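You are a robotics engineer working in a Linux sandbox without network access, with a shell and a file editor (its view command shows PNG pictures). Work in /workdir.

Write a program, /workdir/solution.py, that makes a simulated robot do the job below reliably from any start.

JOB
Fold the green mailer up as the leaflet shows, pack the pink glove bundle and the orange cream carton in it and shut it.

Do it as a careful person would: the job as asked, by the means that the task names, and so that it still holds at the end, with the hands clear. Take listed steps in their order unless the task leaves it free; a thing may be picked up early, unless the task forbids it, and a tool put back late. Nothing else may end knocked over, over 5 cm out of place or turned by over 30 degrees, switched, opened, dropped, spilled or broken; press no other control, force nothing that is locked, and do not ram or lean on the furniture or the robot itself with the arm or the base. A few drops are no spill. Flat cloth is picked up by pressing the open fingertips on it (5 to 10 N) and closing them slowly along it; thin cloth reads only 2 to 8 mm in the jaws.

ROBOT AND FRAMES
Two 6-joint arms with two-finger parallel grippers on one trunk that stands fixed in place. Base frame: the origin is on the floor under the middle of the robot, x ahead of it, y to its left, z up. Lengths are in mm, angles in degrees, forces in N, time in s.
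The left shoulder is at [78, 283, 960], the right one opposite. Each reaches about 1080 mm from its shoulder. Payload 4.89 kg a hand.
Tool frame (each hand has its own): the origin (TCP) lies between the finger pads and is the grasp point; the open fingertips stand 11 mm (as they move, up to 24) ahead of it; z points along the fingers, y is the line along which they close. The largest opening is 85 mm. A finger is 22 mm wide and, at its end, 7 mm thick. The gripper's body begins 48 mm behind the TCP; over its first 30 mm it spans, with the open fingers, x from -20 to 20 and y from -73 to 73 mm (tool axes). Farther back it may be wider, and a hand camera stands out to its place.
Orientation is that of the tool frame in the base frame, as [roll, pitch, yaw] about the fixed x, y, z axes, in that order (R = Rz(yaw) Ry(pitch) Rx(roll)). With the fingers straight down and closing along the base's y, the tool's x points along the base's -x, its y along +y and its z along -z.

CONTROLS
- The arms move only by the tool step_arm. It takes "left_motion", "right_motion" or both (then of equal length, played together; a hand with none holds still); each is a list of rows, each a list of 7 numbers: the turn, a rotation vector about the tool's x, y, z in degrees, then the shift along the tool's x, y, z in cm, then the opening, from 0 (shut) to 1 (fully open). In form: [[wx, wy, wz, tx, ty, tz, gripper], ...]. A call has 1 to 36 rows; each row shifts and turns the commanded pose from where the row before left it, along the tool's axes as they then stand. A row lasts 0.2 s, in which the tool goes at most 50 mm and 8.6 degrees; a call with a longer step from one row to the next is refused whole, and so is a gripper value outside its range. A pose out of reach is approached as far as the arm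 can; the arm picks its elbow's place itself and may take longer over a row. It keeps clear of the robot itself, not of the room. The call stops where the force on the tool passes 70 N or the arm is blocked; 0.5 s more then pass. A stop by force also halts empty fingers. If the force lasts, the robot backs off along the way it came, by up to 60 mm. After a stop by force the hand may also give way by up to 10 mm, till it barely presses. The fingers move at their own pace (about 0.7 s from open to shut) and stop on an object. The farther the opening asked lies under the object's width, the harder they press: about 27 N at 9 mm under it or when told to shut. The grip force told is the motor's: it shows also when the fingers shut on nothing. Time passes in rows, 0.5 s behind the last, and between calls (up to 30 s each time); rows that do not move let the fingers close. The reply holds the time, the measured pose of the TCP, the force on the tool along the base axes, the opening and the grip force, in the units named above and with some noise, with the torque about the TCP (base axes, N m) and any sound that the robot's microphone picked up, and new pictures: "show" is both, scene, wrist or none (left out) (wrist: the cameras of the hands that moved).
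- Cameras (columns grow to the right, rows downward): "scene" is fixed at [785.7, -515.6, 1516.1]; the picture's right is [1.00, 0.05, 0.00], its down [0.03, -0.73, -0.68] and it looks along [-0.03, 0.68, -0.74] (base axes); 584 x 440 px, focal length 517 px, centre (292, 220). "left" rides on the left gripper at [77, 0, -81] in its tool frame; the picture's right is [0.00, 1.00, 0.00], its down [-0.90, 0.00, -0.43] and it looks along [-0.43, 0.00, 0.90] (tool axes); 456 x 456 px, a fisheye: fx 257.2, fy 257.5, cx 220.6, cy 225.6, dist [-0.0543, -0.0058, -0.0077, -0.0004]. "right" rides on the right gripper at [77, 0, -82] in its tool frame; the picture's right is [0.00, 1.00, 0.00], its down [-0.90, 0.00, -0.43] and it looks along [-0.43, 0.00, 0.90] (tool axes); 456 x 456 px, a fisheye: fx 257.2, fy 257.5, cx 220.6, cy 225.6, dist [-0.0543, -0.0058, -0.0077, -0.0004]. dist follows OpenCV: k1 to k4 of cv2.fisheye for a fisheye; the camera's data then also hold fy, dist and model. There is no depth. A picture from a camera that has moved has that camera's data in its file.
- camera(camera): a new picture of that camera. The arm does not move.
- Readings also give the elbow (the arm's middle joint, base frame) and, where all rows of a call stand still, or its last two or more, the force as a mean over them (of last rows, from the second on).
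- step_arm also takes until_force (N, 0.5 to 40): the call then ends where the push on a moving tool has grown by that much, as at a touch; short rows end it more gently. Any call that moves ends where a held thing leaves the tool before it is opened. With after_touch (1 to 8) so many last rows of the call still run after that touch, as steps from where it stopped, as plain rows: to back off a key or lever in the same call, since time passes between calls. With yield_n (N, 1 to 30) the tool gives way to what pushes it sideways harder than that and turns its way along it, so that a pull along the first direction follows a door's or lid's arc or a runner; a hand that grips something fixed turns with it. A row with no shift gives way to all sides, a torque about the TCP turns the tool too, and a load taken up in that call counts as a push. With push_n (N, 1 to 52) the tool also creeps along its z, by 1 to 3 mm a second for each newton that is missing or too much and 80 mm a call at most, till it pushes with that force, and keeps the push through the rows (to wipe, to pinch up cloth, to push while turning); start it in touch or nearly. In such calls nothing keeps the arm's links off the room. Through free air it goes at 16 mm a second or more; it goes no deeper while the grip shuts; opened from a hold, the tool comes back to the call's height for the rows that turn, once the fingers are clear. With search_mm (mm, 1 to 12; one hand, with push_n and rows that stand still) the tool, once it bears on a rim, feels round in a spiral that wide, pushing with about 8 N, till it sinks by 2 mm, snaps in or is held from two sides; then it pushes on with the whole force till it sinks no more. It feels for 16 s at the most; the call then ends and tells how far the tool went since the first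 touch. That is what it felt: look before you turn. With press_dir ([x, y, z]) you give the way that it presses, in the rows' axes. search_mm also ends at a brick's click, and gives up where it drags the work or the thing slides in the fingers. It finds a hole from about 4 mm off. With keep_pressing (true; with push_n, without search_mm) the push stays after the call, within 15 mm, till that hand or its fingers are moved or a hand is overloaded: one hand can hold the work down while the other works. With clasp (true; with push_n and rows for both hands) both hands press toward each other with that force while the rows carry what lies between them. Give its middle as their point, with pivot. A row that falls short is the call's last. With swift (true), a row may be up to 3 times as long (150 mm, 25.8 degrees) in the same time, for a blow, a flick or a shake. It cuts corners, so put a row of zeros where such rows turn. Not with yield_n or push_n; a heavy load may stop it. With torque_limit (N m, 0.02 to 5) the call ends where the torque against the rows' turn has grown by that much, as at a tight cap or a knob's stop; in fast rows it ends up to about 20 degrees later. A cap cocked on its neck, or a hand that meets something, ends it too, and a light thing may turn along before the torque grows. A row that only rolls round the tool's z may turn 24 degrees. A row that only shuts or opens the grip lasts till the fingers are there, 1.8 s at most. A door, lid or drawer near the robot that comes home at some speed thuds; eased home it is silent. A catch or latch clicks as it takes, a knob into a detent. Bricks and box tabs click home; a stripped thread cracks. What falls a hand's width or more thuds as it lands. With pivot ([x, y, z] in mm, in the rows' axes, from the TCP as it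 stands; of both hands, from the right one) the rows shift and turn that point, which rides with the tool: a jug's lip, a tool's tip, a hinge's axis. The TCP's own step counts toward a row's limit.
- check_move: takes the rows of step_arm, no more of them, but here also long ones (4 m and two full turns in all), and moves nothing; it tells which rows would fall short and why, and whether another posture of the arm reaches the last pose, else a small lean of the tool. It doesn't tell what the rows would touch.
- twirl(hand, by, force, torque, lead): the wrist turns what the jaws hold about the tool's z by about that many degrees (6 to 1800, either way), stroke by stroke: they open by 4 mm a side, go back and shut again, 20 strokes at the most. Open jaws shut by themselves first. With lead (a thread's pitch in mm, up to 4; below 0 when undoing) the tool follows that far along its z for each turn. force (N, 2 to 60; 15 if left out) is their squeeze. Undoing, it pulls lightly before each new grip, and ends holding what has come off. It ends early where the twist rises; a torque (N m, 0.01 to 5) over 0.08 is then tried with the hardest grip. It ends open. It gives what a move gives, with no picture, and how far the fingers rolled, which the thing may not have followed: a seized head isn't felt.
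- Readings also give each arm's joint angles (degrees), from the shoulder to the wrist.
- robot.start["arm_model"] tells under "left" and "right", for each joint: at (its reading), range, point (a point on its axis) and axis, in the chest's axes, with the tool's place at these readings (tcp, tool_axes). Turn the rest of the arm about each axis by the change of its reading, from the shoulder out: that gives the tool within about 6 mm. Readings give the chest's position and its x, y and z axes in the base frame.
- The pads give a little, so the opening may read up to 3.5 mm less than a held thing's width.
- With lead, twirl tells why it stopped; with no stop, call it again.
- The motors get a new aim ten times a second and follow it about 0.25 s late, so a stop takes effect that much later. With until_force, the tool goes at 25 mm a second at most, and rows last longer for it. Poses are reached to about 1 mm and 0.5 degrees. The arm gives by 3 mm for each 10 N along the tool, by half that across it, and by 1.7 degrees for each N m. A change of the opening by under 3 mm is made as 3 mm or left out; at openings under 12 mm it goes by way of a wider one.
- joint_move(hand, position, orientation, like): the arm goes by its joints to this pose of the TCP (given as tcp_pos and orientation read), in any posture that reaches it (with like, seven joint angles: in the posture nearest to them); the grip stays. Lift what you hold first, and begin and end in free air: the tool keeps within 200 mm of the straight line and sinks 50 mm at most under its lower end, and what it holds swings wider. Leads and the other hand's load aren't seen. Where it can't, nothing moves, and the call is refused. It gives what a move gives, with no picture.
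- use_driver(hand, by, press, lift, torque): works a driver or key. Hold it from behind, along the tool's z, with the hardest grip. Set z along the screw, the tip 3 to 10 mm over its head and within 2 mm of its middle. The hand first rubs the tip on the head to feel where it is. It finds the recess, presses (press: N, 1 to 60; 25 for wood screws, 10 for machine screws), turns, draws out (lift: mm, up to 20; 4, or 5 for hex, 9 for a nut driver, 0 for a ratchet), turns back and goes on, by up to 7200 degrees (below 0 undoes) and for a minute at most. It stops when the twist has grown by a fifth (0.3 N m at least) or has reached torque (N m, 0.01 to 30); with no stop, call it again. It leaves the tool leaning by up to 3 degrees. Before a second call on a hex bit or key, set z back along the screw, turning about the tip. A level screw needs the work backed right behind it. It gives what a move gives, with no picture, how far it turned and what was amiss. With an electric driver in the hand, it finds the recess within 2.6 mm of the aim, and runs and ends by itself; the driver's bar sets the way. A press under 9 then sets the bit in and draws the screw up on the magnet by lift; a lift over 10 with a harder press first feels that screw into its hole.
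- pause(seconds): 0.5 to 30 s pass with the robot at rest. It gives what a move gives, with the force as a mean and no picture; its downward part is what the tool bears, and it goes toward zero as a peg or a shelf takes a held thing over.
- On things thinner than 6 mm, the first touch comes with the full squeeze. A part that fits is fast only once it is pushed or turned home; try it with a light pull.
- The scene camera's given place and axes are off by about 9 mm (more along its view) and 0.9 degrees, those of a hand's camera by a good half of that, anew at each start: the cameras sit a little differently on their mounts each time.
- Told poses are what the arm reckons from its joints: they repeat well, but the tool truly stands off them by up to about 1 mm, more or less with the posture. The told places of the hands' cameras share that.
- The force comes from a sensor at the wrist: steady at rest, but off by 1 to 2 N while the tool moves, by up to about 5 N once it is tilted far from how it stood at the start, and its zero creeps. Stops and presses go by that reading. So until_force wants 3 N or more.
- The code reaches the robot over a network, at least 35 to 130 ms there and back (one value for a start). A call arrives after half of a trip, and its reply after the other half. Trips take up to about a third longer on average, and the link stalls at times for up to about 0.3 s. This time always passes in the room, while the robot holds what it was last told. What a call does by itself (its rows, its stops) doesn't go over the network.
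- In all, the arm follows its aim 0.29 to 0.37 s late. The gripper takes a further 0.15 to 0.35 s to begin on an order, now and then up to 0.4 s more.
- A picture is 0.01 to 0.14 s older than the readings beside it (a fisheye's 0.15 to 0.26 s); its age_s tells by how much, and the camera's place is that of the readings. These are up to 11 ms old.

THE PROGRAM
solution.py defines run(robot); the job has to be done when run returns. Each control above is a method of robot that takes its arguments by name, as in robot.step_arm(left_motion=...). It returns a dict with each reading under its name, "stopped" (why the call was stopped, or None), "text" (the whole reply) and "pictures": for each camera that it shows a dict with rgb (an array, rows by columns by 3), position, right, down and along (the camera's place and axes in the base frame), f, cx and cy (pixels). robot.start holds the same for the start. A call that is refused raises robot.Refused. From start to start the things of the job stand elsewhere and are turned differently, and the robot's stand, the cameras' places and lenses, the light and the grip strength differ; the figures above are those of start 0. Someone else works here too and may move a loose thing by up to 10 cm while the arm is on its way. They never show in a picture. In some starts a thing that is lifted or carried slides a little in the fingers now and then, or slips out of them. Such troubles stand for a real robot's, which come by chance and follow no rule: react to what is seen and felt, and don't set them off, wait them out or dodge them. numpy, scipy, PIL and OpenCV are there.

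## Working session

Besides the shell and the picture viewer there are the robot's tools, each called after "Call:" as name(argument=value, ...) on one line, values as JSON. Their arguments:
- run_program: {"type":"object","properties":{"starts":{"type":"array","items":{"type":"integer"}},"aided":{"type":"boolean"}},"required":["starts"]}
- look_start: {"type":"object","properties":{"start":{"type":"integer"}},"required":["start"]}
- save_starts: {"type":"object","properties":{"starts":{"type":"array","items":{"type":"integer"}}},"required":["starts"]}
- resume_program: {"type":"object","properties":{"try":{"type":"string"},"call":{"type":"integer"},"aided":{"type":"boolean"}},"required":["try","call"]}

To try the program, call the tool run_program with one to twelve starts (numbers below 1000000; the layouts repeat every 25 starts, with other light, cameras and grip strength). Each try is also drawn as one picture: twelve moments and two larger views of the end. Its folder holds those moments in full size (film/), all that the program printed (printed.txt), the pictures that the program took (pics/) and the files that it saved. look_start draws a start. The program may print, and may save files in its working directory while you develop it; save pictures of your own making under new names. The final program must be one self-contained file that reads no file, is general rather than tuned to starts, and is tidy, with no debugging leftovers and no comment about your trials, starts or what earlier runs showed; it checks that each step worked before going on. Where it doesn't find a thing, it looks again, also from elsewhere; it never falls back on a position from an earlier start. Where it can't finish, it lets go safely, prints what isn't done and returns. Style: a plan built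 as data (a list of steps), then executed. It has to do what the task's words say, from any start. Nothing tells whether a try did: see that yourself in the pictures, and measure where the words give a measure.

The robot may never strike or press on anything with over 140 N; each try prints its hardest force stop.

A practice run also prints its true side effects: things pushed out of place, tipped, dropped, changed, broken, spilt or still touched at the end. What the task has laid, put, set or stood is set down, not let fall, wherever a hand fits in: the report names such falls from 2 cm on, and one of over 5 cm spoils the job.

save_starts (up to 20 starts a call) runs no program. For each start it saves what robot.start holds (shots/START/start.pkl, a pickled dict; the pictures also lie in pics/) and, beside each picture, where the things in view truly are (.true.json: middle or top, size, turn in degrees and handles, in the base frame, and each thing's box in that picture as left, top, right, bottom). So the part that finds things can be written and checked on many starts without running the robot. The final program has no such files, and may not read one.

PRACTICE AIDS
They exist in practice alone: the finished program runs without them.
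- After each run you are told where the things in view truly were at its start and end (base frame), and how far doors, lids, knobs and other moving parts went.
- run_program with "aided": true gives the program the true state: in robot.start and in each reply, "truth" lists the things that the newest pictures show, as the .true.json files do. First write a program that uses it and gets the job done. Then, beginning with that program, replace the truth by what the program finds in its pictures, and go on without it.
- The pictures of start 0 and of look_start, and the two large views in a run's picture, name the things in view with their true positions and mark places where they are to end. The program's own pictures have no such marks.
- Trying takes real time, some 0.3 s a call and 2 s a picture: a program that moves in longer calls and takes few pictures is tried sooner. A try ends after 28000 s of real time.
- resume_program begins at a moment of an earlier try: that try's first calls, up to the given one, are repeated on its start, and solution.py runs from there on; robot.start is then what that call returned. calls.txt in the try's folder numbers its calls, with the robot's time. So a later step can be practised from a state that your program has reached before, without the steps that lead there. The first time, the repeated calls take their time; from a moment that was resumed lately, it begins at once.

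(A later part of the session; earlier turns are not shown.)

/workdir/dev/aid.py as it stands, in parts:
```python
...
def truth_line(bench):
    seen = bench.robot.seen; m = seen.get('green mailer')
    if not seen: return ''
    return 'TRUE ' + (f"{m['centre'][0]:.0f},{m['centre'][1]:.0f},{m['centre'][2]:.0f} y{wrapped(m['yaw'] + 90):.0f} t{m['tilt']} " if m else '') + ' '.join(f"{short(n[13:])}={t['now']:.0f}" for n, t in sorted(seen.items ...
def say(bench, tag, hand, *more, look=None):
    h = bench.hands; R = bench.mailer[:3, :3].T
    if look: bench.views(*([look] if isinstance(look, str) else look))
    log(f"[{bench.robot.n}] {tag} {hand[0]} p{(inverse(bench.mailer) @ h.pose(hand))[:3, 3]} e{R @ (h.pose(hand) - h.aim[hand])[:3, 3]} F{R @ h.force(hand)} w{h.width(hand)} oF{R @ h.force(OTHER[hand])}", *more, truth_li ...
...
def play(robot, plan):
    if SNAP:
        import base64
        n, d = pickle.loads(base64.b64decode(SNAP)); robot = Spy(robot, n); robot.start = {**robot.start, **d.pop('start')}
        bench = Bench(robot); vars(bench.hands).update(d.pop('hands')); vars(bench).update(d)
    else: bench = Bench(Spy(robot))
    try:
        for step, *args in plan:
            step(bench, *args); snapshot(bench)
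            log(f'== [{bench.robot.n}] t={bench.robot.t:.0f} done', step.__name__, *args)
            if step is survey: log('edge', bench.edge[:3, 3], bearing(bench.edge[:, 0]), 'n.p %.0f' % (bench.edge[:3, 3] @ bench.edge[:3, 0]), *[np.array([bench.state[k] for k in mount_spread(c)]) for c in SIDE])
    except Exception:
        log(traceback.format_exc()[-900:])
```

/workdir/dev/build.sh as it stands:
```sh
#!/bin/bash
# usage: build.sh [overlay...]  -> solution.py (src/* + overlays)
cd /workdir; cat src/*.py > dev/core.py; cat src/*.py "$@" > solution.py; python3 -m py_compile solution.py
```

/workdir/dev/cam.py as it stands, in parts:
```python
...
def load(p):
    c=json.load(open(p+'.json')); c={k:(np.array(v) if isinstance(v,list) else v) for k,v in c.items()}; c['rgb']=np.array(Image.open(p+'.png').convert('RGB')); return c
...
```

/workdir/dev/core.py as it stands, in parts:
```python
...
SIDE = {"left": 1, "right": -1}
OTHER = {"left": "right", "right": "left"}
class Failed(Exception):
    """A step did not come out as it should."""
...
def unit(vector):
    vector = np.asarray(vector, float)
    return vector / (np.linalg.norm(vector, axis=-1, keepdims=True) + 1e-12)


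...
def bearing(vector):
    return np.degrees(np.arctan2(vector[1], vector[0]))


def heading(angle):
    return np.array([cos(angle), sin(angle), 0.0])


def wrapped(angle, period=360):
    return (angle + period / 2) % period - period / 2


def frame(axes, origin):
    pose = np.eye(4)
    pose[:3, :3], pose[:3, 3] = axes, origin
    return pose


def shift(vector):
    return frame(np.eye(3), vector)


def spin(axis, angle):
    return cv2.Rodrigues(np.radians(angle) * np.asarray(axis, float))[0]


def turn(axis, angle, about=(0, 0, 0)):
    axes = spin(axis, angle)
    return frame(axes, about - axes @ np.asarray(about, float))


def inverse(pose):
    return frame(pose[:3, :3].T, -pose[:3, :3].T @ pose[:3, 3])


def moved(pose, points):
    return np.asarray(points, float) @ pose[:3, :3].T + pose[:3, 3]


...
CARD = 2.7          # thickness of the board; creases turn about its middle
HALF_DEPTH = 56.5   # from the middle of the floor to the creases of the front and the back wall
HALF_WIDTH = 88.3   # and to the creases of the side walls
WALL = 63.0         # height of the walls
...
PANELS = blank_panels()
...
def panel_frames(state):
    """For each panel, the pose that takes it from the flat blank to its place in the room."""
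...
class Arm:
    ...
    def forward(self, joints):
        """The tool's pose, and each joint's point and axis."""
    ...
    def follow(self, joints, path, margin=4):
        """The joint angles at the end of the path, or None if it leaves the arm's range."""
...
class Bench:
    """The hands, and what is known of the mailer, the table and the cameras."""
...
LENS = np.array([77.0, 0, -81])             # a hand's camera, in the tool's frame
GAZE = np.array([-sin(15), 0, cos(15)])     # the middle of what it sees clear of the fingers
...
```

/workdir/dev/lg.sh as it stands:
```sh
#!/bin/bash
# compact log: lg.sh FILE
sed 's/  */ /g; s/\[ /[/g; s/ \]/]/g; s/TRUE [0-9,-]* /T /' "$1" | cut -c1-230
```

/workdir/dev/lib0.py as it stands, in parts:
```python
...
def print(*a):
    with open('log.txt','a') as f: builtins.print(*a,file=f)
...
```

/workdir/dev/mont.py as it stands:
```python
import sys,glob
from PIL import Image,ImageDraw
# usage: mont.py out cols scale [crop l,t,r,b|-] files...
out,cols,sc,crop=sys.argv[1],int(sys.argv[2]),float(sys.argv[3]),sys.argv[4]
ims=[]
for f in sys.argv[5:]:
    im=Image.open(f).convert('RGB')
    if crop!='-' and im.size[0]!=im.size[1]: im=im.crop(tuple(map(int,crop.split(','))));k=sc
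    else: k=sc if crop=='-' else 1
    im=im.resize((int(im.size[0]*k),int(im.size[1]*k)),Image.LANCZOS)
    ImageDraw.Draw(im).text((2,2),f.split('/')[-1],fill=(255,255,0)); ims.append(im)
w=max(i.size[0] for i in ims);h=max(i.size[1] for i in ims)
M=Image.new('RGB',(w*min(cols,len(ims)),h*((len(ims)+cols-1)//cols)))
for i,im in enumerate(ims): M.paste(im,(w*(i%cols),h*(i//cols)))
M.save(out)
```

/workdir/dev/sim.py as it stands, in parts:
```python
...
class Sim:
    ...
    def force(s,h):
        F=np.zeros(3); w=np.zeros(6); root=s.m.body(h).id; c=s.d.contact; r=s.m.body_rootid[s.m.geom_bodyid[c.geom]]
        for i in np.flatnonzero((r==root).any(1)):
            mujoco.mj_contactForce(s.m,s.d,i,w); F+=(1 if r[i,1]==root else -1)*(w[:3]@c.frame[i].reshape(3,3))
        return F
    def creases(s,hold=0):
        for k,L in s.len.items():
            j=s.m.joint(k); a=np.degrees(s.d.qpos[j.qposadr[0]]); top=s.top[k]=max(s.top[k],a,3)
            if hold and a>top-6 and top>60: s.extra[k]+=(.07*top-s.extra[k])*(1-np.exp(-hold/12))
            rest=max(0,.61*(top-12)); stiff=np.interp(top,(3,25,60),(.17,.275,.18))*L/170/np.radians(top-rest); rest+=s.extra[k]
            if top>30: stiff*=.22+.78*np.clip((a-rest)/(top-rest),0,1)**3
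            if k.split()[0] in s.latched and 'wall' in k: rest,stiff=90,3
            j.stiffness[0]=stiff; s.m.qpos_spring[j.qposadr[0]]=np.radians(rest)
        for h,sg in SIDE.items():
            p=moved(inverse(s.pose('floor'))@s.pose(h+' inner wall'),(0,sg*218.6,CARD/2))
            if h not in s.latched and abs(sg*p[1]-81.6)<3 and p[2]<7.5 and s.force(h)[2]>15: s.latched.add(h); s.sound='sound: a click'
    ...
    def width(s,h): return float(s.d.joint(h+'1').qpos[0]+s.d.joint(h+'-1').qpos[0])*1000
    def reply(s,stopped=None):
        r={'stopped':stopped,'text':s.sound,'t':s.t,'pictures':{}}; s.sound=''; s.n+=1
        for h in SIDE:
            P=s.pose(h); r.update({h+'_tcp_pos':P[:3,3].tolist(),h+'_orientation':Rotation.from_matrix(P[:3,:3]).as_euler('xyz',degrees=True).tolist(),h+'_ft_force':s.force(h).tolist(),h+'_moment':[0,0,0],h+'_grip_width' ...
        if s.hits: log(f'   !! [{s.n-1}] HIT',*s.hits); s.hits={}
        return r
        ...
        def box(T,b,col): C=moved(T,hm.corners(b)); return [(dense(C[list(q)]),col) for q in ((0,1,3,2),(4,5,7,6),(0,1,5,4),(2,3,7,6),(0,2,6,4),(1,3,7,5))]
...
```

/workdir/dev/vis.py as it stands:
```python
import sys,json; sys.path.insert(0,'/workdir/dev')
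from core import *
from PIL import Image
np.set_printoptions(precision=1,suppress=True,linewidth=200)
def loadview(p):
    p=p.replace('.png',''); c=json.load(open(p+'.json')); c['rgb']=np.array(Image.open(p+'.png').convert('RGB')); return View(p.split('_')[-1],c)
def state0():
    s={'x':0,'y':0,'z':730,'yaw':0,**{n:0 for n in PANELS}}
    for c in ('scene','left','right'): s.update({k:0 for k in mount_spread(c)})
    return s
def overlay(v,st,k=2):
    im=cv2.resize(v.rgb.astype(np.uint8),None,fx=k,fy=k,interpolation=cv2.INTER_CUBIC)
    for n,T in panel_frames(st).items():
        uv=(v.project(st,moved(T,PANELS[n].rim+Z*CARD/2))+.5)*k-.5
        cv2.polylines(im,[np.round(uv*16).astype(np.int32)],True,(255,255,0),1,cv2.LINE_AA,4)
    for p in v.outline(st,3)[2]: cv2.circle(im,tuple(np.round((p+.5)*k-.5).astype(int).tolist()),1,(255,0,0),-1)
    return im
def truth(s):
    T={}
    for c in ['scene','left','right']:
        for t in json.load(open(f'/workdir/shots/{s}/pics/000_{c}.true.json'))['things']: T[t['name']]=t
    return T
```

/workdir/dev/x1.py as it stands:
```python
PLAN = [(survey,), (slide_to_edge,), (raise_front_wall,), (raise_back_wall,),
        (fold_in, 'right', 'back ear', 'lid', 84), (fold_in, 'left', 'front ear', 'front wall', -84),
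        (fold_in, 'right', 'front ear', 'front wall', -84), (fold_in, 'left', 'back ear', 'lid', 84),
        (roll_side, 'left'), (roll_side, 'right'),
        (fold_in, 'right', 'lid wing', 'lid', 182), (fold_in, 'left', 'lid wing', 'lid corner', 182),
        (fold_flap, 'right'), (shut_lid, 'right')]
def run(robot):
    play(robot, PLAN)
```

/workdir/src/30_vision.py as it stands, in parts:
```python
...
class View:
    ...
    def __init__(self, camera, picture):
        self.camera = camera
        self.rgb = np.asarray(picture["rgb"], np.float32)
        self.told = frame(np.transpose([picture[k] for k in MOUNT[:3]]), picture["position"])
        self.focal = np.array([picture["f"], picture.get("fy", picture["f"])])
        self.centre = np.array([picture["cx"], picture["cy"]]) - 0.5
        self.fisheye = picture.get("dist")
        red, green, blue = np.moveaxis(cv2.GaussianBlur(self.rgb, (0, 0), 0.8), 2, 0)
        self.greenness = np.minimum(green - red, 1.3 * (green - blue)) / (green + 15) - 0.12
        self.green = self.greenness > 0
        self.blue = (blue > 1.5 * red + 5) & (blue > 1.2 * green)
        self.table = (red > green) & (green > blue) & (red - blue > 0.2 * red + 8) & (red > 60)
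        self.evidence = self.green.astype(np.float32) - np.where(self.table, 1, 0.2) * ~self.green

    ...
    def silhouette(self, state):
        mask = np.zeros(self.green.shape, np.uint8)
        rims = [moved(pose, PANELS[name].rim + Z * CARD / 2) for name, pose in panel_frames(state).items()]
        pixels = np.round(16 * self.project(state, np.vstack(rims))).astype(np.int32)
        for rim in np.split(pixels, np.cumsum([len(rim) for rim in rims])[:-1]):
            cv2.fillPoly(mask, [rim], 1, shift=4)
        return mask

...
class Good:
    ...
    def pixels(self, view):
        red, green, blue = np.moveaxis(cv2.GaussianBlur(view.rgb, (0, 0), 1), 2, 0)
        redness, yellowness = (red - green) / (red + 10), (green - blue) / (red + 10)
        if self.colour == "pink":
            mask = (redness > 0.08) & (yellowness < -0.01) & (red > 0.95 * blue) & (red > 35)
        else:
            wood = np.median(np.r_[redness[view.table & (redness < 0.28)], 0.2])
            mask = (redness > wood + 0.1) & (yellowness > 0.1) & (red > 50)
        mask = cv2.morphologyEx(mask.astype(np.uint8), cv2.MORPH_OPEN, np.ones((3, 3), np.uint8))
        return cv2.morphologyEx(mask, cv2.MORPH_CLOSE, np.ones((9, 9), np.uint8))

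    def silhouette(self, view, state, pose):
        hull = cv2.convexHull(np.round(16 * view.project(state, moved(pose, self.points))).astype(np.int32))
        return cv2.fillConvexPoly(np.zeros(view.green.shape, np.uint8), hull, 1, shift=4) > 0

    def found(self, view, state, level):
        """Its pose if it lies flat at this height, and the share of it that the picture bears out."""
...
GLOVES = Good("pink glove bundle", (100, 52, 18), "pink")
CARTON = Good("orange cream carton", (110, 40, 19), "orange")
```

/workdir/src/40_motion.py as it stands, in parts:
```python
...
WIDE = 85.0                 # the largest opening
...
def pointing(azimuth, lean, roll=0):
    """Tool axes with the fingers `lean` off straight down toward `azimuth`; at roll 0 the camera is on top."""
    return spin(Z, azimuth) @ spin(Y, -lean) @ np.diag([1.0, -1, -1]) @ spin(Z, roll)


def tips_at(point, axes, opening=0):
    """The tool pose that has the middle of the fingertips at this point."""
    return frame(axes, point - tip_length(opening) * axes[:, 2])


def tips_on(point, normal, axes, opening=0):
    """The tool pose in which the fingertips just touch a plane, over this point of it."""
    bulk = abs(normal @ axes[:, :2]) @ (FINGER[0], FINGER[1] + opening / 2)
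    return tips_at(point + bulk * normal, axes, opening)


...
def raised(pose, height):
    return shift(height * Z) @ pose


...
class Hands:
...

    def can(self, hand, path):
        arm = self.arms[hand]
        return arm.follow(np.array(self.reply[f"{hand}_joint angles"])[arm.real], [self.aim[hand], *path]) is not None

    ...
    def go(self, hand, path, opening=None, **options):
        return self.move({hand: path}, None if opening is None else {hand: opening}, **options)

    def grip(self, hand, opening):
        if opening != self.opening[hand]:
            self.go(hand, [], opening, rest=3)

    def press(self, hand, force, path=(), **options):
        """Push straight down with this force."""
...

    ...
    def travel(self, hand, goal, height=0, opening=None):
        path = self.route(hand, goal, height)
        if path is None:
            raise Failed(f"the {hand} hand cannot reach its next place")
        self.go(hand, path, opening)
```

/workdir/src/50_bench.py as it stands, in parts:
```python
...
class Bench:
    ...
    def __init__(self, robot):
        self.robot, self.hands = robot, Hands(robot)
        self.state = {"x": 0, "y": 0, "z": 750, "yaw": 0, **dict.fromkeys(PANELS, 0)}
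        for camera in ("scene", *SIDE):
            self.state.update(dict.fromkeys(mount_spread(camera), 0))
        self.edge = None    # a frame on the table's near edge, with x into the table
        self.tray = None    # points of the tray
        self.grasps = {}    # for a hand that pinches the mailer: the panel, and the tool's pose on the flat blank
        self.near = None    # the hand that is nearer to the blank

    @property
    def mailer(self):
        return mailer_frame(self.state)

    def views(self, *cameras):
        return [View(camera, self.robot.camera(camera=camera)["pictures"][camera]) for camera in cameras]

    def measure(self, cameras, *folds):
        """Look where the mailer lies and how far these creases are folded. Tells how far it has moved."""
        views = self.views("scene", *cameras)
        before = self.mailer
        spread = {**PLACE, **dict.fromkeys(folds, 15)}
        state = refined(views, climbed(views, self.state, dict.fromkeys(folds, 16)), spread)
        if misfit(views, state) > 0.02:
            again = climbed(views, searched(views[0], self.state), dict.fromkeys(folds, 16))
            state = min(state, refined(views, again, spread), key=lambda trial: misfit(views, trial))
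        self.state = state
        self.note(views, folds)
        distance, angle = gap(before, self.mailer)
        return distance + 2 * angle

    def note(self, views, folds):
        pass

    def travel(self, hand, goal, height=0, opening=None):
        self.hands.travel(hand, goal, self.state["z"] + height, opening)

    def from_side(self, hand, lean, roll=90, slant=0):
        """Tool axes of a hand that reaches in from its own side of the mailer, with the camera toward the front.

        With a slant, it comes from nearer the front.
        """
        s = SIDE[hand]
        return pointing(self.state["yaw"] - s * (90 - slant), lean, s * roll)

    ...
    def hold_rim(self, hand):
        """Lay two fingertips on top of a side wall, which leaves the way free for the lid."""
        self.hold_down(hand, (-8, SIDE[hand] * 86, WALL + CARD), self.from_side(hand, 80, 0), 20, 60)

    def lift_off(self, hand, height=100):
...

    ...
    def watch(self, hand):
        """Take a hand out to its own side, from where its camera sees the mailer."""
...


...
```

View /workdir/tmp/a.png

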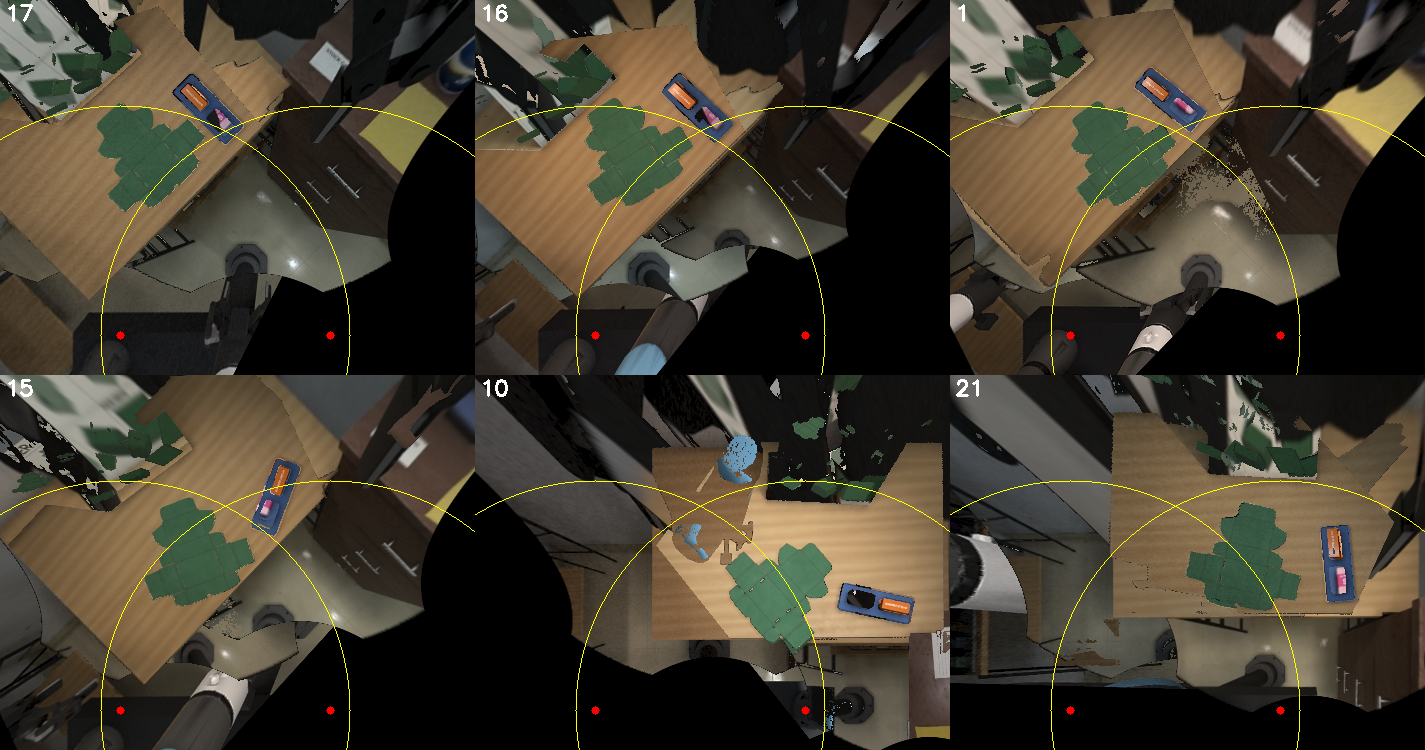

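```bash
cd /workdir; cat > src/70_packing.py <<'E'
# ---------------------------------------------------------------- packing

TRAY_FLOOR = 4
CARRY = WALL + 18       # height of a carried thing's underside
FAR_GRASPS = ((0, 0, 0), (15, 0, 0), (30, 0, 0), (38, 0, 10), (45, 0, 20), (30, 7, 0), (45, 7, 20))


def find(bench, good, hand):
    """Look for a thing with all cameras, and if need be from above the tray and from above the box."""
    lookouts = (bench.tray.mean(axis=0), moved(bench.mailer, (0, SIDE[hand] * 40, WALL)))
    for lookout in (None, *lookouts):
        if lookout is not None:
            bench.look_at(hand, lookout)
        pose, share = max((bench.sighted(good, view) for view in bench.views("scene", *SIDE)), key=lambda seen: seen[1])
        if share > 0.4:
            return pose
    raise Failed(f"the {good.name} is not in sight")


def grasp_on(bench, hand, good, pose):
    """The most upright grasp across a thing that the hand reaches: by lean, cant and offset toward its near end."""
    way = pose[:3, 3] - bench.hands.arms[hand].base
    pose = pose if way @ pose[:3, 0] > 0 else pose @ turn(Z, 180)
    for lean, cant, offset in FAR_GRASPS:
        for roll in (180, 0)[lean > 40:]:
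            axes = spin(X, np.sign(way @ pose[:3, 1]) * cant) @ pointing(0, lean, roll)
            grasp = pose @ tips_on(np.array([-offset, 0, 3 if lean else 6]), Z, axes, good.width)
            if bench.reaches(hand, [shift(8 * unit(way)) @ raised(grasp, 45), grasp]):
                return grasp
    return None


def nudge(bench, hand, good, pose, goal, axes):
    """Slide a thing under the fingertips."""
    tips = tips_on(moved(pose, good.height * Z), Z, axes, 12)
    bench.travel(hand, raised(tips, 30), opening=12)
    bench.hands.go(hand, [raised(tips, 4)], pace=15)
    bench.hands.press(hand, 8, rest=6)
    bench.hands.press(hand, 8, [goal @ inverse(pose) @ bench.hands.aim[hand]], pace=5, swing=3)
    bench.lift_off(hand, 40)


def pick(bench, hand, good, pose):
    """Look closely, take the thing gently by its sides and lift it. Gives the tool's pose in the thing's frame."""
    hands = bench.hands
    for _ in range(5):
        grasp = grasp_on(bench, hand, good, pose)
        if grasp is None:
            way = bearing(pose[:3, 3] - hands.arms[hand].base)
            if bench.drawn and pose[2, 3] > bench.state["z"]:
                raise Failed(f"the {good.name} lies out of reach")
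            goal = shift(-40 * heading(way)) @ pose
            nudge(bench, hand, good, pose, goal, pointing(way, 40, -90 * SIDE[hand]))
            bench.drawn, pose = True, goal
            continue
        bench.travel(hand, raised(grasp, 45), opening=good.width + 24)
        seen, share = bench.sighted(good, *bench.views(hand))
        say(bench, f"close look {share:.2f}", hand, seen[:3, 3], bearing(seen[:, 0]), (inverse(seen) @ grasp)[:3, 2] * 100, look=hand)
        if share < 0.6:
            pose = find(bench, good, hand)
            continue
        settled, pose = np.linalg.norm((seen - pose)[:3, 3]) < 8, seen
        if settled and (grasp := grasp_on(bench, hand, good, pose)) is not None:
            break
    else:
        raise Failed(f"the {good.name} keeps eluding the hand")
    bench.travel(hand, raised(grasp, 30))
    if hands.go(hand, [grasp], pace=6, until_force=8):
        raise Failed(f"the fingers do not get down beside the {good.name}")
    for squeeze in (2, 5):
        hands.grip(hand, good.width - squeeze)
        say(bench, "gripped", hand, hands.reply[f"{hand}_grasp_force"])
        if hands.holds(hand):
            break
    bench.laden = hand
    hands.go(hand, [raised(grasp, 40)], pace=15, laden=True)
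    if not hands.holds(hand):
        raise Failed(f"the {good.name} is not in the hand")
    return inverse(pose) @ grasp


def set_down(bench, hand, goal, spread):
    """Lower what the hand holds till it bears, and let go of it."""
    hands = bench.hands
    hands.go(hand, [raised(goal, 25)], pace=15, laden=True)
    hands.go(hand, [raised(goal, -3)], pace=3, until_force=5, laden=True)
    say(bench, "down", hand, hands.pose(hand)[2, 3] - goal[2, 3], look=hand)
    if hands.pose(hand)[2, 3] - goal[2, 3] > 18:
        raise Failed("the way down is blocked")
    hands.grip(hand, hands.width(hand) + spread)
    bench.laden = None
    say(bench, "open", hand, look=hand)


def spare_spot(bench, hand, held, packer):
    """A free place on the table where one hand can lay down what it holds and the packer can take it upright."""
    taken = np.vstack([bench.tray, bench.rims()])[:, :2]
    spots = [moved(bench.edge, (inset, along, 0)) for inset in (70, 100, 130) for along in range(-500, 501, 20)]
    for spot in sorted(spots, key=lambda spot: np.linalg.norm(spot - bench.beside(packer, 0))):
        if np.linalg.norm(taken - spot[:2], axis=1).min() < 90 or not bench.on_table(spot):
            continue
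        for yaw in range(0, 360, 30):
            goal = frame(spin(Z, yaw), spot) @ held
            again = frame(pointing(bearing(bench.hands.arms[packer].base - spot), 0), spot + 110 * Z)
            facing = goal[:3, 2] @ unit(spot - bench.hands.arms[hand].base) >= 0.85 * np.hypot(*goal[:2, 2]) + 0.1
            if facing and bench.reaches(hand, [raised(goal, CARRY), goal]) and bench.reaches(packer, [again]):
                return goal
    raise Failed("there is no free place to lay a thing down")


def way_in(bench, hand, held, level):
    """Tool poses that bring a held thing from the front over the box and down into it, if the hand reaches them."""
    for yaw in (90, -90):
        goal = bench.mailer @ frame(spin(Z, yaw), level * Z) @ held
        above = raised(goal, CARRY - level)
        path = [shift(-80 * bench.mailer[:3, 0]) @ above, shift(-8 * bench.mailer[:3, 0]) @ above, goal]
        if goal[2, 2] < -0.999 and bench.reaches(hand, [*path, shift(10 * bench.mailer[:3, 0]) @ above]):
            return path
    return None


def carry_beside(bench, hand):
    """Bring the hand to its own side of the box, high enough to pass over the walls."""
    pose = frame(bench.hands.aim[hand][:3, :3], bench.beside(hand, CARRY + 30))
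    bench.hands.travel(hand, pose, pace=25, laden=bench.laden == hand)


def pack(bench, good, level):
    """Lay a thing lengthwise in the middle of the box. A far one is first laid down nearer and taken anew."""
    hands, hand = bench.hands, bench.tray_hand
    upright = tips_at(6 * Z, pointing(0, 0))
    packer = hand if way_in(bench, hand, upright, level) else OTHER[hand]
    pose = find(bench, good, hand)
    if not bench.in_box(pose):
        if moved(inverse(bench.mailer), pose[:3, 3])[1] * SIDE[packer] > 0:
            hand = packer
        held = pick(bench, hand, good, pose)
        carry_beside(bench, hand)
        if hand != packer or not way_in(bench, hand, held, level):
            goal = spare_spot(bench, hand, held, packer)
            hands.travel(hand, raised(goal, CARRY), pace=25, laden=True)
            set_down(bench, hand, goal, 20)
            bench.lift_off(hand, CARRY)
            if hand != packer:
                bench.watch(hand)
            held = pick(bench, packer, good, goal @ inverse(held))
            carry_beside(bench, packer)
        bench.measure([OTHER[packer]], "lid")
        if (path := way_in(bench, packer, held, level)) is None:
            raise Failed("the box is out of reach")
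        hands.travel(packer, path[0], pace=25, laden=True)
        hands.go(packer, [path[1]], pace=20, laden=True)
        set_down(bench, packer, path[2], 6)
        hands.go(packer, [raised(path[2], 40), path[1], path[0]], pace=15)
        bench.watch(packer)
        bench.measure(SIDE, "lid")
        pose = find(bench, good, packer)
    say(bench, "packed", packer, (inverse(bench.mailer) @ pose)[:3, 3], look=packer)
    if not bench.in_box(pose):
        raise Failed(f"the {good.name} is not in the box")


E
python3 - <<'E'
p='src/40_motion.py'; s=open(p).read()
s=s.replace('''    def can(self''','''    def holds(self, hand):
        return self.reply[f"{hand}_grasp_force"] > 6 and self.width(hand) > 1

    def can(self''')
s=s.replace('''    def travel(self, hand, goal, height=0, opening=None):''','''    def travel(self, hand, goal, height=0, opening=None, **options):''').replace('''        self.go(hand, path, opening)
''','''        self.go(hand, path, opening, **options)
''')
open(p,'w').write(s)
p='src/50_bench.py'; s=open(p).read()
s=s.replace('''        self.near = None    # the hand that is nearer to the blank
''','''        self.near = None    # the hand that is nearer to the blank
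        self.laden = None   # the hand that carries one of the goods
        self.drawn = False  # whether the tray has been drawn nearer; it may not go farther than that
''')
s=s.replace('''    def views(self''','''    @property
    def tray_hand(self):
        return "right" if moved(inverse(self.edge), self.tray)[:, 1].mean() < 0 else "left"

    def rims(self):
        return np.vstack([moved(pose, PANELS[name].rim) for name, pose in panel_frames(self.state).items()])

    def beside(self, hand, height):
        return moved(self.mailer, (-20, SIDE[hand] * 220, height))

    def on_table(self, point):
        return True

    def in_box(self, pose):
        return (abs(moved(inverse(self.mailer), pose[:3, 3])[:2]) < (HALF_DEPTH, HALF_WIDTH)).all()

    def views(self''')
s=s.replace('''    def note(self''','''    def sighted(self, good, view):
        """The pose of one of the goods, on the tray or off it, and the share of it that this view bears out."""
        pose, share = good.found(view, self.state, self.state["z"])
        if pose is not None:
            drawn = good.silhouette(view, self.state, pose)
            around = (cv2.dilate(drawn.astype(np.uint8), np.ones((15, 15), np.uint8)) > 0) & ~drawn
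            if view.blue[around].sum() > 0.3 * around.sum():
                return good.found(view, self.state, self.state["z"] + TRAY_FLOOR)
        return pose, share

    def note(self''')
s=s.replace('''    def from_side(self''','''    def reaches(self, hand, path):
        route = self.hands.route(hand, path[0])
        return route is not None and self.hands.can(hand, route + path[1:])

    def look_at(self, hand, point):
        axes = pointing(bearing(point - self.hands.arms[hand].base), 25, 180)
        self.travel(hand, frame(axes, point - axes @ (LENS + 290 * GAZE)), opening=WIDE)

    def from_side(self''')
open(p,'w').write(s)
p='dev/aid.py'; s=open(p).read()
s=s.replace("    return 'TRUE ' + (f","    G = ''.join(f\" {n[0]}({t['centre'][0]:.0f},{t['centre'][1]:.0f},{t['centre'][2]:.0f} y{wrapped(t['yaw'] + 90, 180):.0f} t{t.get('tilt')})\" for n, t in seen.items() if n[:4] in ('pink', 'oran') and bench.state['tuck flap'])\n    return G + ' TRUE ' + (f")
open(p,'w').write(s)
p='dev/sim.py'; s=open(p).read()
s=s.replace("h+'_moment':[0,0,0],","h+'_moment':[0,0,0],h+'_grasp_force':round(abs(float(s.d.actuator(h+'1').force[0])),1),")
s=s.replace('''        for k,L in s.len.items():
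            j=s.m.joint(k); a=np.degrees(s.d.qpos[j.qposadr[0]]);''','''        for k,L in s.len.items():
            j=s.m.joint(k); a=np.degrees(s.d.qpos[j.qposadr[0]])
            if k=='lid':
                s.low=min(getattr(s,'low',0),a)
                if s.low<-8 and s.top[k]<12: s.top[k]=max(a,3); j.stiffness[0]=.45; s.m.qpos_spring[j.qposadr[0]]=np.radians(.46*s.low); continue
           ''')
open(p,'w').write(s)
E
cat > dev/x2.py <<'E'
def run(robot):
    play(robot, [(pack, GLOVES, CARD), (pack, CARTON, CARD + 18), (shut_lid, 'left')])
E
sed -i "s/(fold_flap, 'right'), (shut_lid, 'right')/(fold_flap, 'left'), (pack, GLOVES, CARD), (pack, CARTON, CARD + 18), (shut_lid, 'left')/" dev/x1.py
sed -i "s/step.__name__, \*args)/step.__name__, *[a for a in args if isinstance(a, str)])/" dev/aid.py
dev/build.sh dev/aid.py dev/x1.py; time python3 dev/sim.py 14; dev/lg.sh tmp/sim/14/log.txt | sed -n '/done fold_flap/,$p' | sed 's/ e\[[^]]*\]//; s/ oF\[[^]]*\]//; s/ [lr]lw=9.//g' | cut -c1-180 | head -32
```

```text
== [268] t=432 done fold_flap left
[274] close look 0.99 r p[252.7 -246.9 75.7] F[0. 0. 0.] w76.0 [896. -91.8 733.8] 43.013710021972656 [0. 0. -100.] p(896,-92,743 y43 t0) o(998,5,743 y43 t0) T y1 t0 bw=84 fw=84 l=-
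[277] gripped r p[253.8 -249.4 30.7] F[0. -0. -0.2] w51.8 18.0 
[281] seen 637.1,152.4,729.8 y0.8 l=-19.4 misfit 0.000 0.002 p(622,-68,823 y43 t0) o(998,5,743 y43 t0) T y1 t0 bw=84 fw=84 l=-19 tf=53
 [285] stopped touch
[286] down r p[0. 0. 29.6] F[0. 0. 0.3] w51.8 0.2019973287792709 p(637,152,742 y-89 t0) o(998,5,743 y43 t0) T y1 t0 bw=84 fw=84 l=-19 tf=53
 !! [287] HIT right:knuckle~lid
[288] open r p[-0. 0. 29.6] F[-0. -0. 0.] w57.8 p(638,152,742 y-89 t0) o(998,5,743 y43 t0) T y1 t0 bw=83 fw=84 l=-20 tf=53
[293] seen 638.1,152.3,729.8 y1.1 l=-19.3 misfit 0.039 0.003 0.026 p(638,152,742 y-89 t0) o(998,5,743 y43 t0) T y1 t0 bw=84 fw=84 l=-19 tf=53
[297] packed r p[-11.8 -169.8 169.9] F[0. 0. 0.] w85.0 [0.1 -1.6 0.] p(638,152,742 y-89 t0) o(998,5,743 y43 t0) T y1 t0 bw=84 fw=84 l=-19 tf=53
== [297] t=460 done pack
[303] close look 0.98 r p[348.1 -158.6 77.] F[0. 0. 0.] w64.0 [998.1 5.1 733.8] 43.0313835144043 [50. -0.1 -86.6] p(638,152,742 y-89 t0) o(998,5,743 y43 t0) T y1 t0 bw=84 fw=84 l=-
[306] gripped r p[348.7 -161.5 32.] F[-0. 0. 0.] w39.8 18.0 
 [311] stopped touch
[312] down r p[73.7 -179.8 28.1] F[-0. 0. 0.1] w39.8 0.03733972522957174 p(638,152,742 y-89 t0) o(726,-26,739 y-0 t0) T y1 t0 bw=84 fw=84 l=-19 tf=53
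[314] open r p[73.7 -179.8 28.1] F[0. 0. 0.] w59.8 p(638,152,742 y-89 t0) o(726,-26,739 y-0 t0) T y1 t0 bw=84 fw=84 l=-19 tf=53
[318] close look 0.98 r p[85.1 -180. 73.6] F[0. 0. 0.] w64.0 [726.4 -26.1 729.8] 0.005574463866651059 [0. 0. -100.] p(638,152,742 y-89 t0) o(726,-26,739 y-0 t0) T y1 t0 bw=84 fw=84
[321] gripped r p[84.9 -180. 28.6] F[-0. -0. -0.] w39.8 18.0 
[325] seen 638.3,152.5,729.8 y0.8 l=-19.4 misfit 0.003 0.003 p(638,152,742 y-89 t0) o(622,-68,822 y0 t0) T y1 t0 bw=84 fw=84 l=-19 tf=53
 [329] stopped touch
[330] down r p[-0. 0. 49.5] F[0. 0. 0.4] w39.8 0.19975018843592807 p(638,152,742 y-89 t0) o(638,152,760 y-89 t0) T y1 t0 bw=84 fw=84 l=-19 tf=53
[332] open r p[-0. 0. 49.4] F[0. 0. 0.] w45.8 p(638,152,742 y-89 t0) o(638,152,760 y-89 t0) T y1 t0 bw=84 fw=84 l=-19 tf=53
[337] seen 638.6,152.3,729.8 y1.1 l=-19.3 misfit 0.118 0.110 0.133 p(639,152,742 y-89 t0) o(639,152,760 y-89 t0) T y1 t0 bw=84 fw=84 l=-19 tf=53
[341] packed r p[-11.2 -169.8 169.9] F[0. 0. 0.] w85.0 [1.8 -11.8 0.] p(639,152,742 y-89 t0) o(639,152,760 y-89 t0) T y1 t0 bw=84 fw=84 l=-19 tf=53
== [341] t=503 done pack
[344] seen 638.6,152.3,729.8 y1.1 bw=84.1 l=-19.5 tf=50.7 misfit 0.117 0.110 0.133 p(639,152,742 y-89 t0) o(639,152,760 y-89 t0) T y1 t0 bw=84 fw=84 l=-19 tf=53
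 !! [346] HIT right:WRIST-LOW
 !! [347] HIT right:WRIST-LOW
[347] holding r p[-8.3 -104.7 79.6] F[-1. -0.1 20.] w60.0 [-0.3 -0. -0.2] 
 !! [348] HIT right:WRIST-LOW
 !! [349] HIT right:WRIST-LOW
[351] lid -3 l p[64.8 0. 207.] F[0.4 0.8 1.1] w38.0 p(638,152,742 y-89 t0) o(638,148,760 y-89 t0) T y1 t0 bw=91 fw=84 l=-11 tf=83
real	2m4.165s
user	2m3.807s
sys	0m0.191s
```

```bash
cd /workdir; cat > tmp/r.py <<'E'
import sys,glob,time; sys.path.insert(0,'/workdir/dev')
from fits import *
class R: pass
r=R(); r.start=pickle.load(open(f'shots/14/start.pkl','rb')); B=Bench(r); H=B.hands
for x,y in ((640,160),(720,280),(620,80),(440,0),(510,0)):
  B.state.update(x=x,y=y,z=730)
  for h in SIDE:
    o=[]
    for lean in (80,72,66):
        G=tips_on(moved(B.mailer,(-8,SIDE[h]*86,66)),Z,B.from_side(h,lean,0),60); a=H.arms[h]; p=H.route(h,G)
        if p is None: o.append(None); continue
        q=a.follow(a.rest,[H.aim[h]]+p); P=a.forward(q)[1]; o.append(f'{P[3].round()}{P[4].round()} J5={q[4]:.0f}')
    print(x,y,h,*o)
E
python3 tmp/r.py; python3 dev/mont.py tmp/a.png 3 0.9 - shots/14/pics/000_right.png shots/14/pics/000_left.png shots/22/pics/000_right.png
```

```text
640 160 left [545. 605. 942.][592. 487. 942.] J5=24 [524. 589. 961.][569. 470. 961.] J5=27 [514. 577. 973.][557. 457. 973.] J5=31
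640 160 right [ 584. -321.  782.][ 562. -196.  782.] J5=14 [ 571. -315.  837.][ 547. -191.  837.] J5=21 [ 569. -307.  871.][ 543. -183.  871.] J5=27
720 280 left [621. 718. 946.][682. 607. 946.] J5=30 [602. 700. 969.][662. 588. 969.] J5=33 [592. 686. 984.][650. 573. 984.] J5=36
720 280 right [ 705. -199.  765.][666. -79. 765.] J5=21 [ 686. -198.  816.][645. -77. 816.] J5=26 [ 680. -191.  852.][637. -71. 852.] J5=31
620 80 left [524. 532. 934.][556. 409. 934.] J5=17 [503. 519. 946.][533. 395. 946.] J5=22 [497. 509. 956.][524. 385. 956.] J5=27
620 80 right [ 520. -394.  829.][ 515. -267.  829.] J5=10 [ 521. -387.  870.][ 514. -260.  870.] J5=18 [ 523. -379.  896.][ 514. -252.  896.] J5=24
440 0 left [338. 457. 920.][358. 332. 920.] J5=13 [323. 448. 925.][340. 322. 925.] J5=19 [322. 441. 936.][335. 314. 936.] J5=25
440 0 right [ 338. -457.  919.][ 358. -332.  919.] J5=13 [ 323. -448.  925.][ 340. -322.  925.] J5=19 [ 322. -441.  935.][ 335. -314.  935.] J5=25
510 0 left [406. 459. 912.][423. 333. 912.] J5=13 [394. 450. 920.][408. 324. 920.] J5=19 [393. 442. 932.][404. 316. 932.] J5=24
510 0 right [ 406. -459.  912.][ 422. -333.  912.] J5=12 [ 394. -450.  919.][ 408. -324.  919.] J5=19 [ 393. -442.  932.][ 404. -316.  932.] J5=24
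```

View /workdir/tmp/a.png

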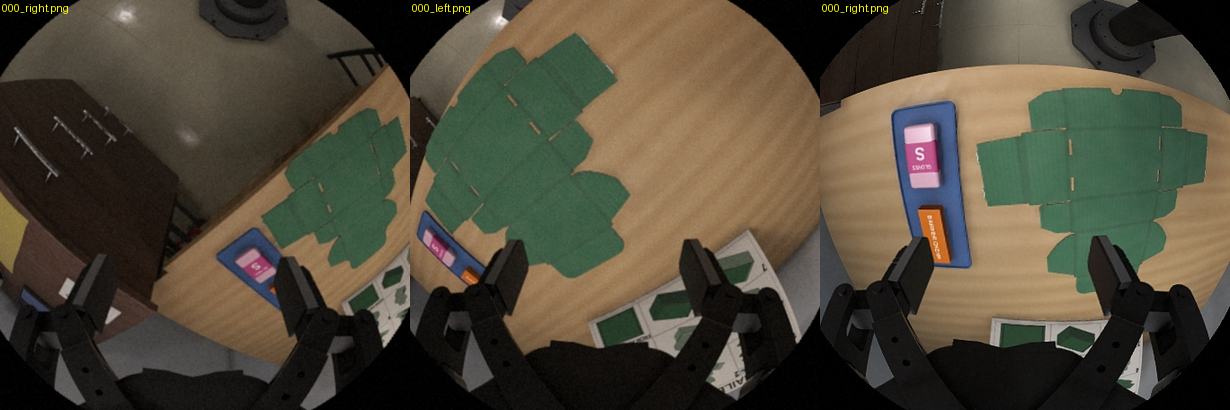

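```bash
cd /workdir; sed -i 's/(-8, SIDE\[hand\] \* 86, WALL + CARD), self.from_side(hand, 80, 0)/(-8, SIDE[hand] * 87, WALL + CARD), self.from_side(hand, 74, 0)/' src/50_bench.py
sed -i 's/self.table = (red > green) & (green > blue) & (red - blue > 0.2 \* red + 8) & (red > 60)/self.table = (red > green) \& (green > np.maximum(blue, 0.7 * red)) \& (red - blue > 0.2 * red + 8) \& (red > 60)/; s/redness\[view.table & (redness < 0.28)\]/redness[view.table]/' src/30_vision.py; grep -n "self.table =" src/30_vision.py
python3 dev/snap.py runs/023_start14 307; dev/build.sh dev/aid.py tmp/snap.py dev/x2.py
```

```text
25:        self.table = (red > green) & (green > np.maximum(blue, 0.7 * red)) & (red - blue > 0.2 * red + 8) & (red > 60)
```

Call:
resume_program(try="023_start14", call=307, aided=true)

```text
start 14: the program ran to its end; ended at 685 s after 84 calls; force stops 0; side effects: mailer right side is still touched; picture: runs/024_start14/film.png
truly, at the start (base frame, mm): green mailer middle [692.0, 109.0, 731.0], turned -53.0 degrees; pink glove bundle middle [896.0, -92.0, 743.0], turned -47.0 degrees; green mailer inside top [696.0, 112.0, 733.0], turned -53.0 degrees; orange cream carton middle [998.0, 5.0, 743.0], turned -47.0 degrees; green mailer left back ear middle [697.0, 249.0, 731.0], turned to 0.0 degrees (shut 90.0, open 0.0); green mailer left lid wing middle [773.0, 294.0, 731.0], turned to 0.0 degrees (shut 90.0, open 0.0); green mailer left wall top middle [600.0, 234.0, 731.0], turned to 0.0 degrees (shut 90.0, open 0.0); green mailer left outer wall middle [621.0, 206.0, 731.0], turned to -0.0 degrees (shut 90.0, open 0.0); green mailer left inner wall middle [580.0, 261.0, 731.0], turned to 0.0 degrees (shut 90.0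, open 0.0); green mailer back wall middle [763.0, 162.0, 731.0], turned to -0.0 degrees (shut 90.0, open 0.0); green mailer lid middle [833.0, 213.0, 731.0], turned to -0.0 degrees (shut 90.0, open 0.0); green mailer tuck flap middle [899.0, 262.0, 731.0], turned to -0.0 degrees (shut 90.0, open 0.0); green mailer left front ear middle [557.0, 146.0, 731.0], turned to -0.0 degrees (shut 90.0, open 0.0); green mailer right lid wing middle [893.0, 133.0, 731.0], turned to 0.0 degrees (shut 90.0, open 0.0); green mailer right back ear middle [827.0, 72.0, 731.0], turned to 0.0 degrees (shut 90.0, open 0.0); green mailer front wall middle [622.0, 57.0, 731.0], turned to 0.0 degrees (shut 90.0, open 0.0)
truly, at the end (base frame, mm): green mailer middle [649.0, 163.0, 731.0], turned -89.0 degrees; pink glove bundle middle [649.0, 162.0, 742.0], turned 1.0 degrees; green mailer inside top [653.0, 163.0, 733.0], turned -89.0 degrees; orange cream carton middle [650.0, 162.0, 760.0], turned 1.0 degrees; green mailer right wall top middle [650.0, 78.0, 795.0], turned to 84.7 degrees (shut 90.0, open 0.0); green mailer right outer wall middle [650.0, 75.0, 763.0], turned to 89.6 degrees (shut 90.0, open 0.0); green mailer right inner wall middle [650.0, 82.0, 764.0], turned to 94.6 degrees (shut 90.0, open 0.0); green mailer right front ear middle [618.0, 78.0, 762.0], turned to 89.5 degrees (shut 90.0, open 0.0); green mailer right back ear middle [681.0, 78.0, 762.0], turned to 89.5 degrees (shut 90.0, open 0.0); green mailer right lid wing middle [704.0, 88.0, 854.0], turned to 93.1 degrees (shut 90.0, open 0.0); green mailer left lid wing middle [703.0, 240.0, 854.0], turned to 92.5 degrees (shut 90.0, open 0.0); green mailer front wall middle [592.0, 163.0, 763.0], turned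 to 89.3 degrees (shut 90.0, open 0.0); green mailer back wall middle [706.0, 164.0, 763.0], turned to 89.2 degrees (shut 90.0, open 0.0); green mailer left wall top middle [648.0, 248.0, 794.0], turned to 93.7 degrees (shut 90.0, open 0.0); green mailer lid middle [725.0, 164.0, 846.0], turned to -19.5 degrees (shut 90.0, open 0.0); green mailer left outer wall middle [648.0, 252.0, 763.0], turned to 89.6 degrees (shut 90.0, open 0.0)
truly, parts that move: green mailer left back ear turns from 90 (shut) to 0 (open) degrees: 0 at the start, 0 to 92.5 on the way, 89.5 at the end; green mailer left lid wing turns from 90 (shut) to 0 (open) degrees: 0 at the start, 0 to 155.1 on the way, 92.5 at the end; green mailer left wall top turns from 90 (shut) to 0 (open) degrees: 0 at the start, 0 to 99.1 on the way, 93.7 at the end; green mailer left outer wall turns from 90 (shut) to 0 (open) degrees: -0 at the start, -0 to 90.4 on the way, 89.6 at the end; green mailer left inner wall turns from 90 (shut) to 0 (open) degrees: 0 at the start, 0 to 105.6 on the way, 85.6 at the end; green mailer back wall turns from 90 (shut) to 0 (open) degrees: -0 at the start, -0 to 89.3 on the way, 89.2 at the end; green mailer lid turns from 90 (shut) to 0 (open) degrees: -0 at the start, -43.2 to 0.4 on the way, -19.5 at the end; green mailer tuck flap turns from 90 (shut) to 0 (open) degrees: -0 at the start, -0.1 to 97.8 on the way, 50 at the end
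```

```bash
cd /workdir; dev/lg.sh runs/024_start14/log.txt | sed 's/ e\[[^]]*\]//'
```

```text
[313] close look 0.95 r p[249.1 -250.7 75.5] F[-0.1 0.2 -0.1] w76.3 oF[1.5 -2.3 2.5] [896.2 -91. 734.1] 43.506317138671875 [0. 0. -100.] p(896,-92,743 y43 t0) o(998,5,743 y43 t0) T y0 t0 bw=89 fw=90 llw=92 l=-20 r
[316] gripped r p[250.1 -251.4 30.3] F[0.5 -0.5 1.1] w51.8 oF[1.6 -1.9 2.7] 18.0 
[320] seen 645.3,159.1,730.1 y0.4 l=-15.7 misfit 0.000 0.001 p(626,-61,824 y43 t0) o(998,5,743 y43 t0) T y0 t0 llw=92 l=-20 rlw=93 tf=50
 [324] stopped stopped in row 9 (right hand): the force on the tool changed by as much as was asked; the commanded pose now l
[325] down r p[0.4 1.6 38.2] F[-0.3 0. 1.] w51.8 oF[1.2 -2.2 2.8] 8.77605743171 p(646,159,751 y-90 t0) o(998,5,743 y43 t0) T y0 t0 bw=88 fw=89 llw=92 l=-20
[327] open r p[0.6 1.5 39.] F[0. 0. 3.2] w57.6 oF[1.4 -1.9 2.8] p(649,159,742 y-90 t0) o(998,5,743 y43 t0) T y0 t0 bw=89 fw=89
[332] seen 649.0,159.7,730.1 y0.5 l=-15.9 misfit 0.000 0.001 0.006 p(649,159,742 y-90 t0) o(998,5,743 y43 t0) T y0 t0 llw=92 rlw=93
[336] packed r p[-13.6 -171.3 171.1] F[-3.3 1.7 2.6] w85.3 oF[1.3 -1.8 2.7] [-0.6 -7. 0.] p(649,159,742 y-90 t0) o(998,5,743 y43 t0) T y0 t0 llw=92 rlw=93
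== [336] t=616 done pack
[342] close look 0.96 r p[338.6 -183.1 72.6] F[-1.7 -0.1 1.] w64.4 oF[1.3 -1.9 2.5] [998.2 5.8 734.1] 43.44066619873047 [61.6 -0.2 -78.8] p(649,159,742 y-90 t0) o(998,5,743 y43 t0) T y0 t0 bw=89 fw=89 llw=92 l=-20 
[345] close look 0.97 r p[339.6 -164.2 77.9] F[-1.4 -0.4 0.3] w64.4 oF[1.7 -1.7 2.5] [998.8 6.4 734.1] 43.44223403930664 [50. -0. -86.6] p(649,159,742 y-90 t0) o(998,5,743 y43 t0) T y0 t0 bw=89 fw=89 llw=92 l=-20 rl
[348] gripped r p[340.2 -163.8 32.3] F[-2. 0. 1.1] w39.6 oF[2. -1.7 2.6] 4.1 
[349] gripped r p[340.2 -163.8 32.4] F[-2.1 0.1 1.3] w38.9 oF[1.8 -2. 2.3] 13.9 
[355] down r p[74.2 -178.2 28.3] F[-1.2 -1.2 3.] w38.9 oF[1.7 -2.6 2.4] 0.18926461822263718 p(649,159,742 y-90 t0) o(735,-18,740 y0 t0) T y0 t0 bw=89 llw=92 rlw=93
[357] open r p[74.1 -178. 26.8] F[-0.3 -0.4 -0.6] w59.0 oF[1.4 -2.5 2.2] p(649,159,742 y-90 t0) o(734,-18,739 y0 t0) T y0 t0 bw=89 llw=92 rlw=93
[361] close look 0.96 r p[85. -177.8 75.] F[-0.1 0.2 -0.7] w64.4 oF[1.6 -2.4 1.9] [733.1 -18. 730.1] 0.17287568747997284 [0. 0. -100.] p(649,159,742 y-90 t0) o(734,-18,739 y0 t0) T y0 t0 llw=92 rlw=93
[364] gripped r p[83.3 -178.6 30.1] F[-0.2 -0.3 0.3] w39.6 oF[1.8 -2.5 1.4] 4.0 
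[365] gripped r p[83.3 -178.6 30.2] F[-0.8 0. 0.6] w38.9 oF[1.9 -2.4 2.] 13.4 
[369] seen 649.3,159.4,730.1 y0.6 l=-15.7 misfit 0.000 0.001 p(649,159,742 y-90 t0) o(632,-61,822 y0 t0) T y0 t0 llw=92 rlw=93
 [373] stopped stopped in row 10 (right hand): the force on the tool changed by as much as was asked; the commanded pose now 
[374] down r p[0.3 0. 51.1] F[0.5 -0.4 0.3] w38.9 oF[1.9 -2.1 1.7] 1.7558505329890295 p(649,159,742 y-90 t0) o(650,159,761 y-90 t0) T y0 t0 bw=89 fw=89 l=-20
[376] open r p[0.3 0. 51.1] F[-0.1 -0.3 0.1] w45.4 oF[1.7 -1.7 1.6] p(649,159,742 y-90 t0) o(650,159,760 y-90 t0) T y0 t0 bw=89 fw=89 l=-20
[381] seen 649.0,159.6,730.1 y0.6 l=-15.8 misfit 0.010 0.017 0.026 p(649,159,742 y-90 t0) o(650,159,760 y-90 t0) T y0 t0 llw=92 rlw=93 tf=50
[385] packed r p[-8.9 -169.9 170.9] F[-3.6 1.5 2.3] w85.3 oF[1.6 -1.8 1.7] [1.4 -22.3 0.] p(649,159,742 y-90 t0) o(650,159,760 y-90 t0) T y0 t0 llw=92 rlw=93 tf=50
== [385] t=679 done pack
[388] seen 649.0,159.6,730.1 y0.5 bw=86.4 l=-15.4 tf=49.5 misfit 0.010 0.019 0.025 p(649,159,742 y-90 t0) o(650,159,760 y-90 t0) T y0 t0 llw=92 rlw=93 tf=50
[391] holding r p[-7.4 -105.3 67.] F[-4.2 1.1 2.9] w60.5 oF[2. -1.8 1.7] [0.6 0. -14.5] 
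Traceback (most recent call last):
 File "solution.py", line 1276, in play
 step(bench, *args); snapshot(bench)
 ~~~~^^^^^^^^^^^^^^
 File "solution.py", line 1032, in shut_lid
 bench.hold_rim(holder)
 ~~~~~~~~~~~~~~^^^^^^^^
 File "solution.py", line 722, in hold_rim
 self.hold_down(hand, (-8, SIDE[hand] * 87, WALL + CARD), self.from_side(hand, 74, 0), 20, 60)
 ~~~~~~~~~~~~~~^^^^^^^^^^^^^^^^^^^^^^^^^^^^^^^^^^^^^^^^^^^^^^^^^^^^^^^^^^^^^^^^^^^^^^^^^^^^^^^
 File "solution.py", line 718, in hold_down
 raise Failed("the mailer is not held down")
<run_path>.Failed: the mailer is not held down
```

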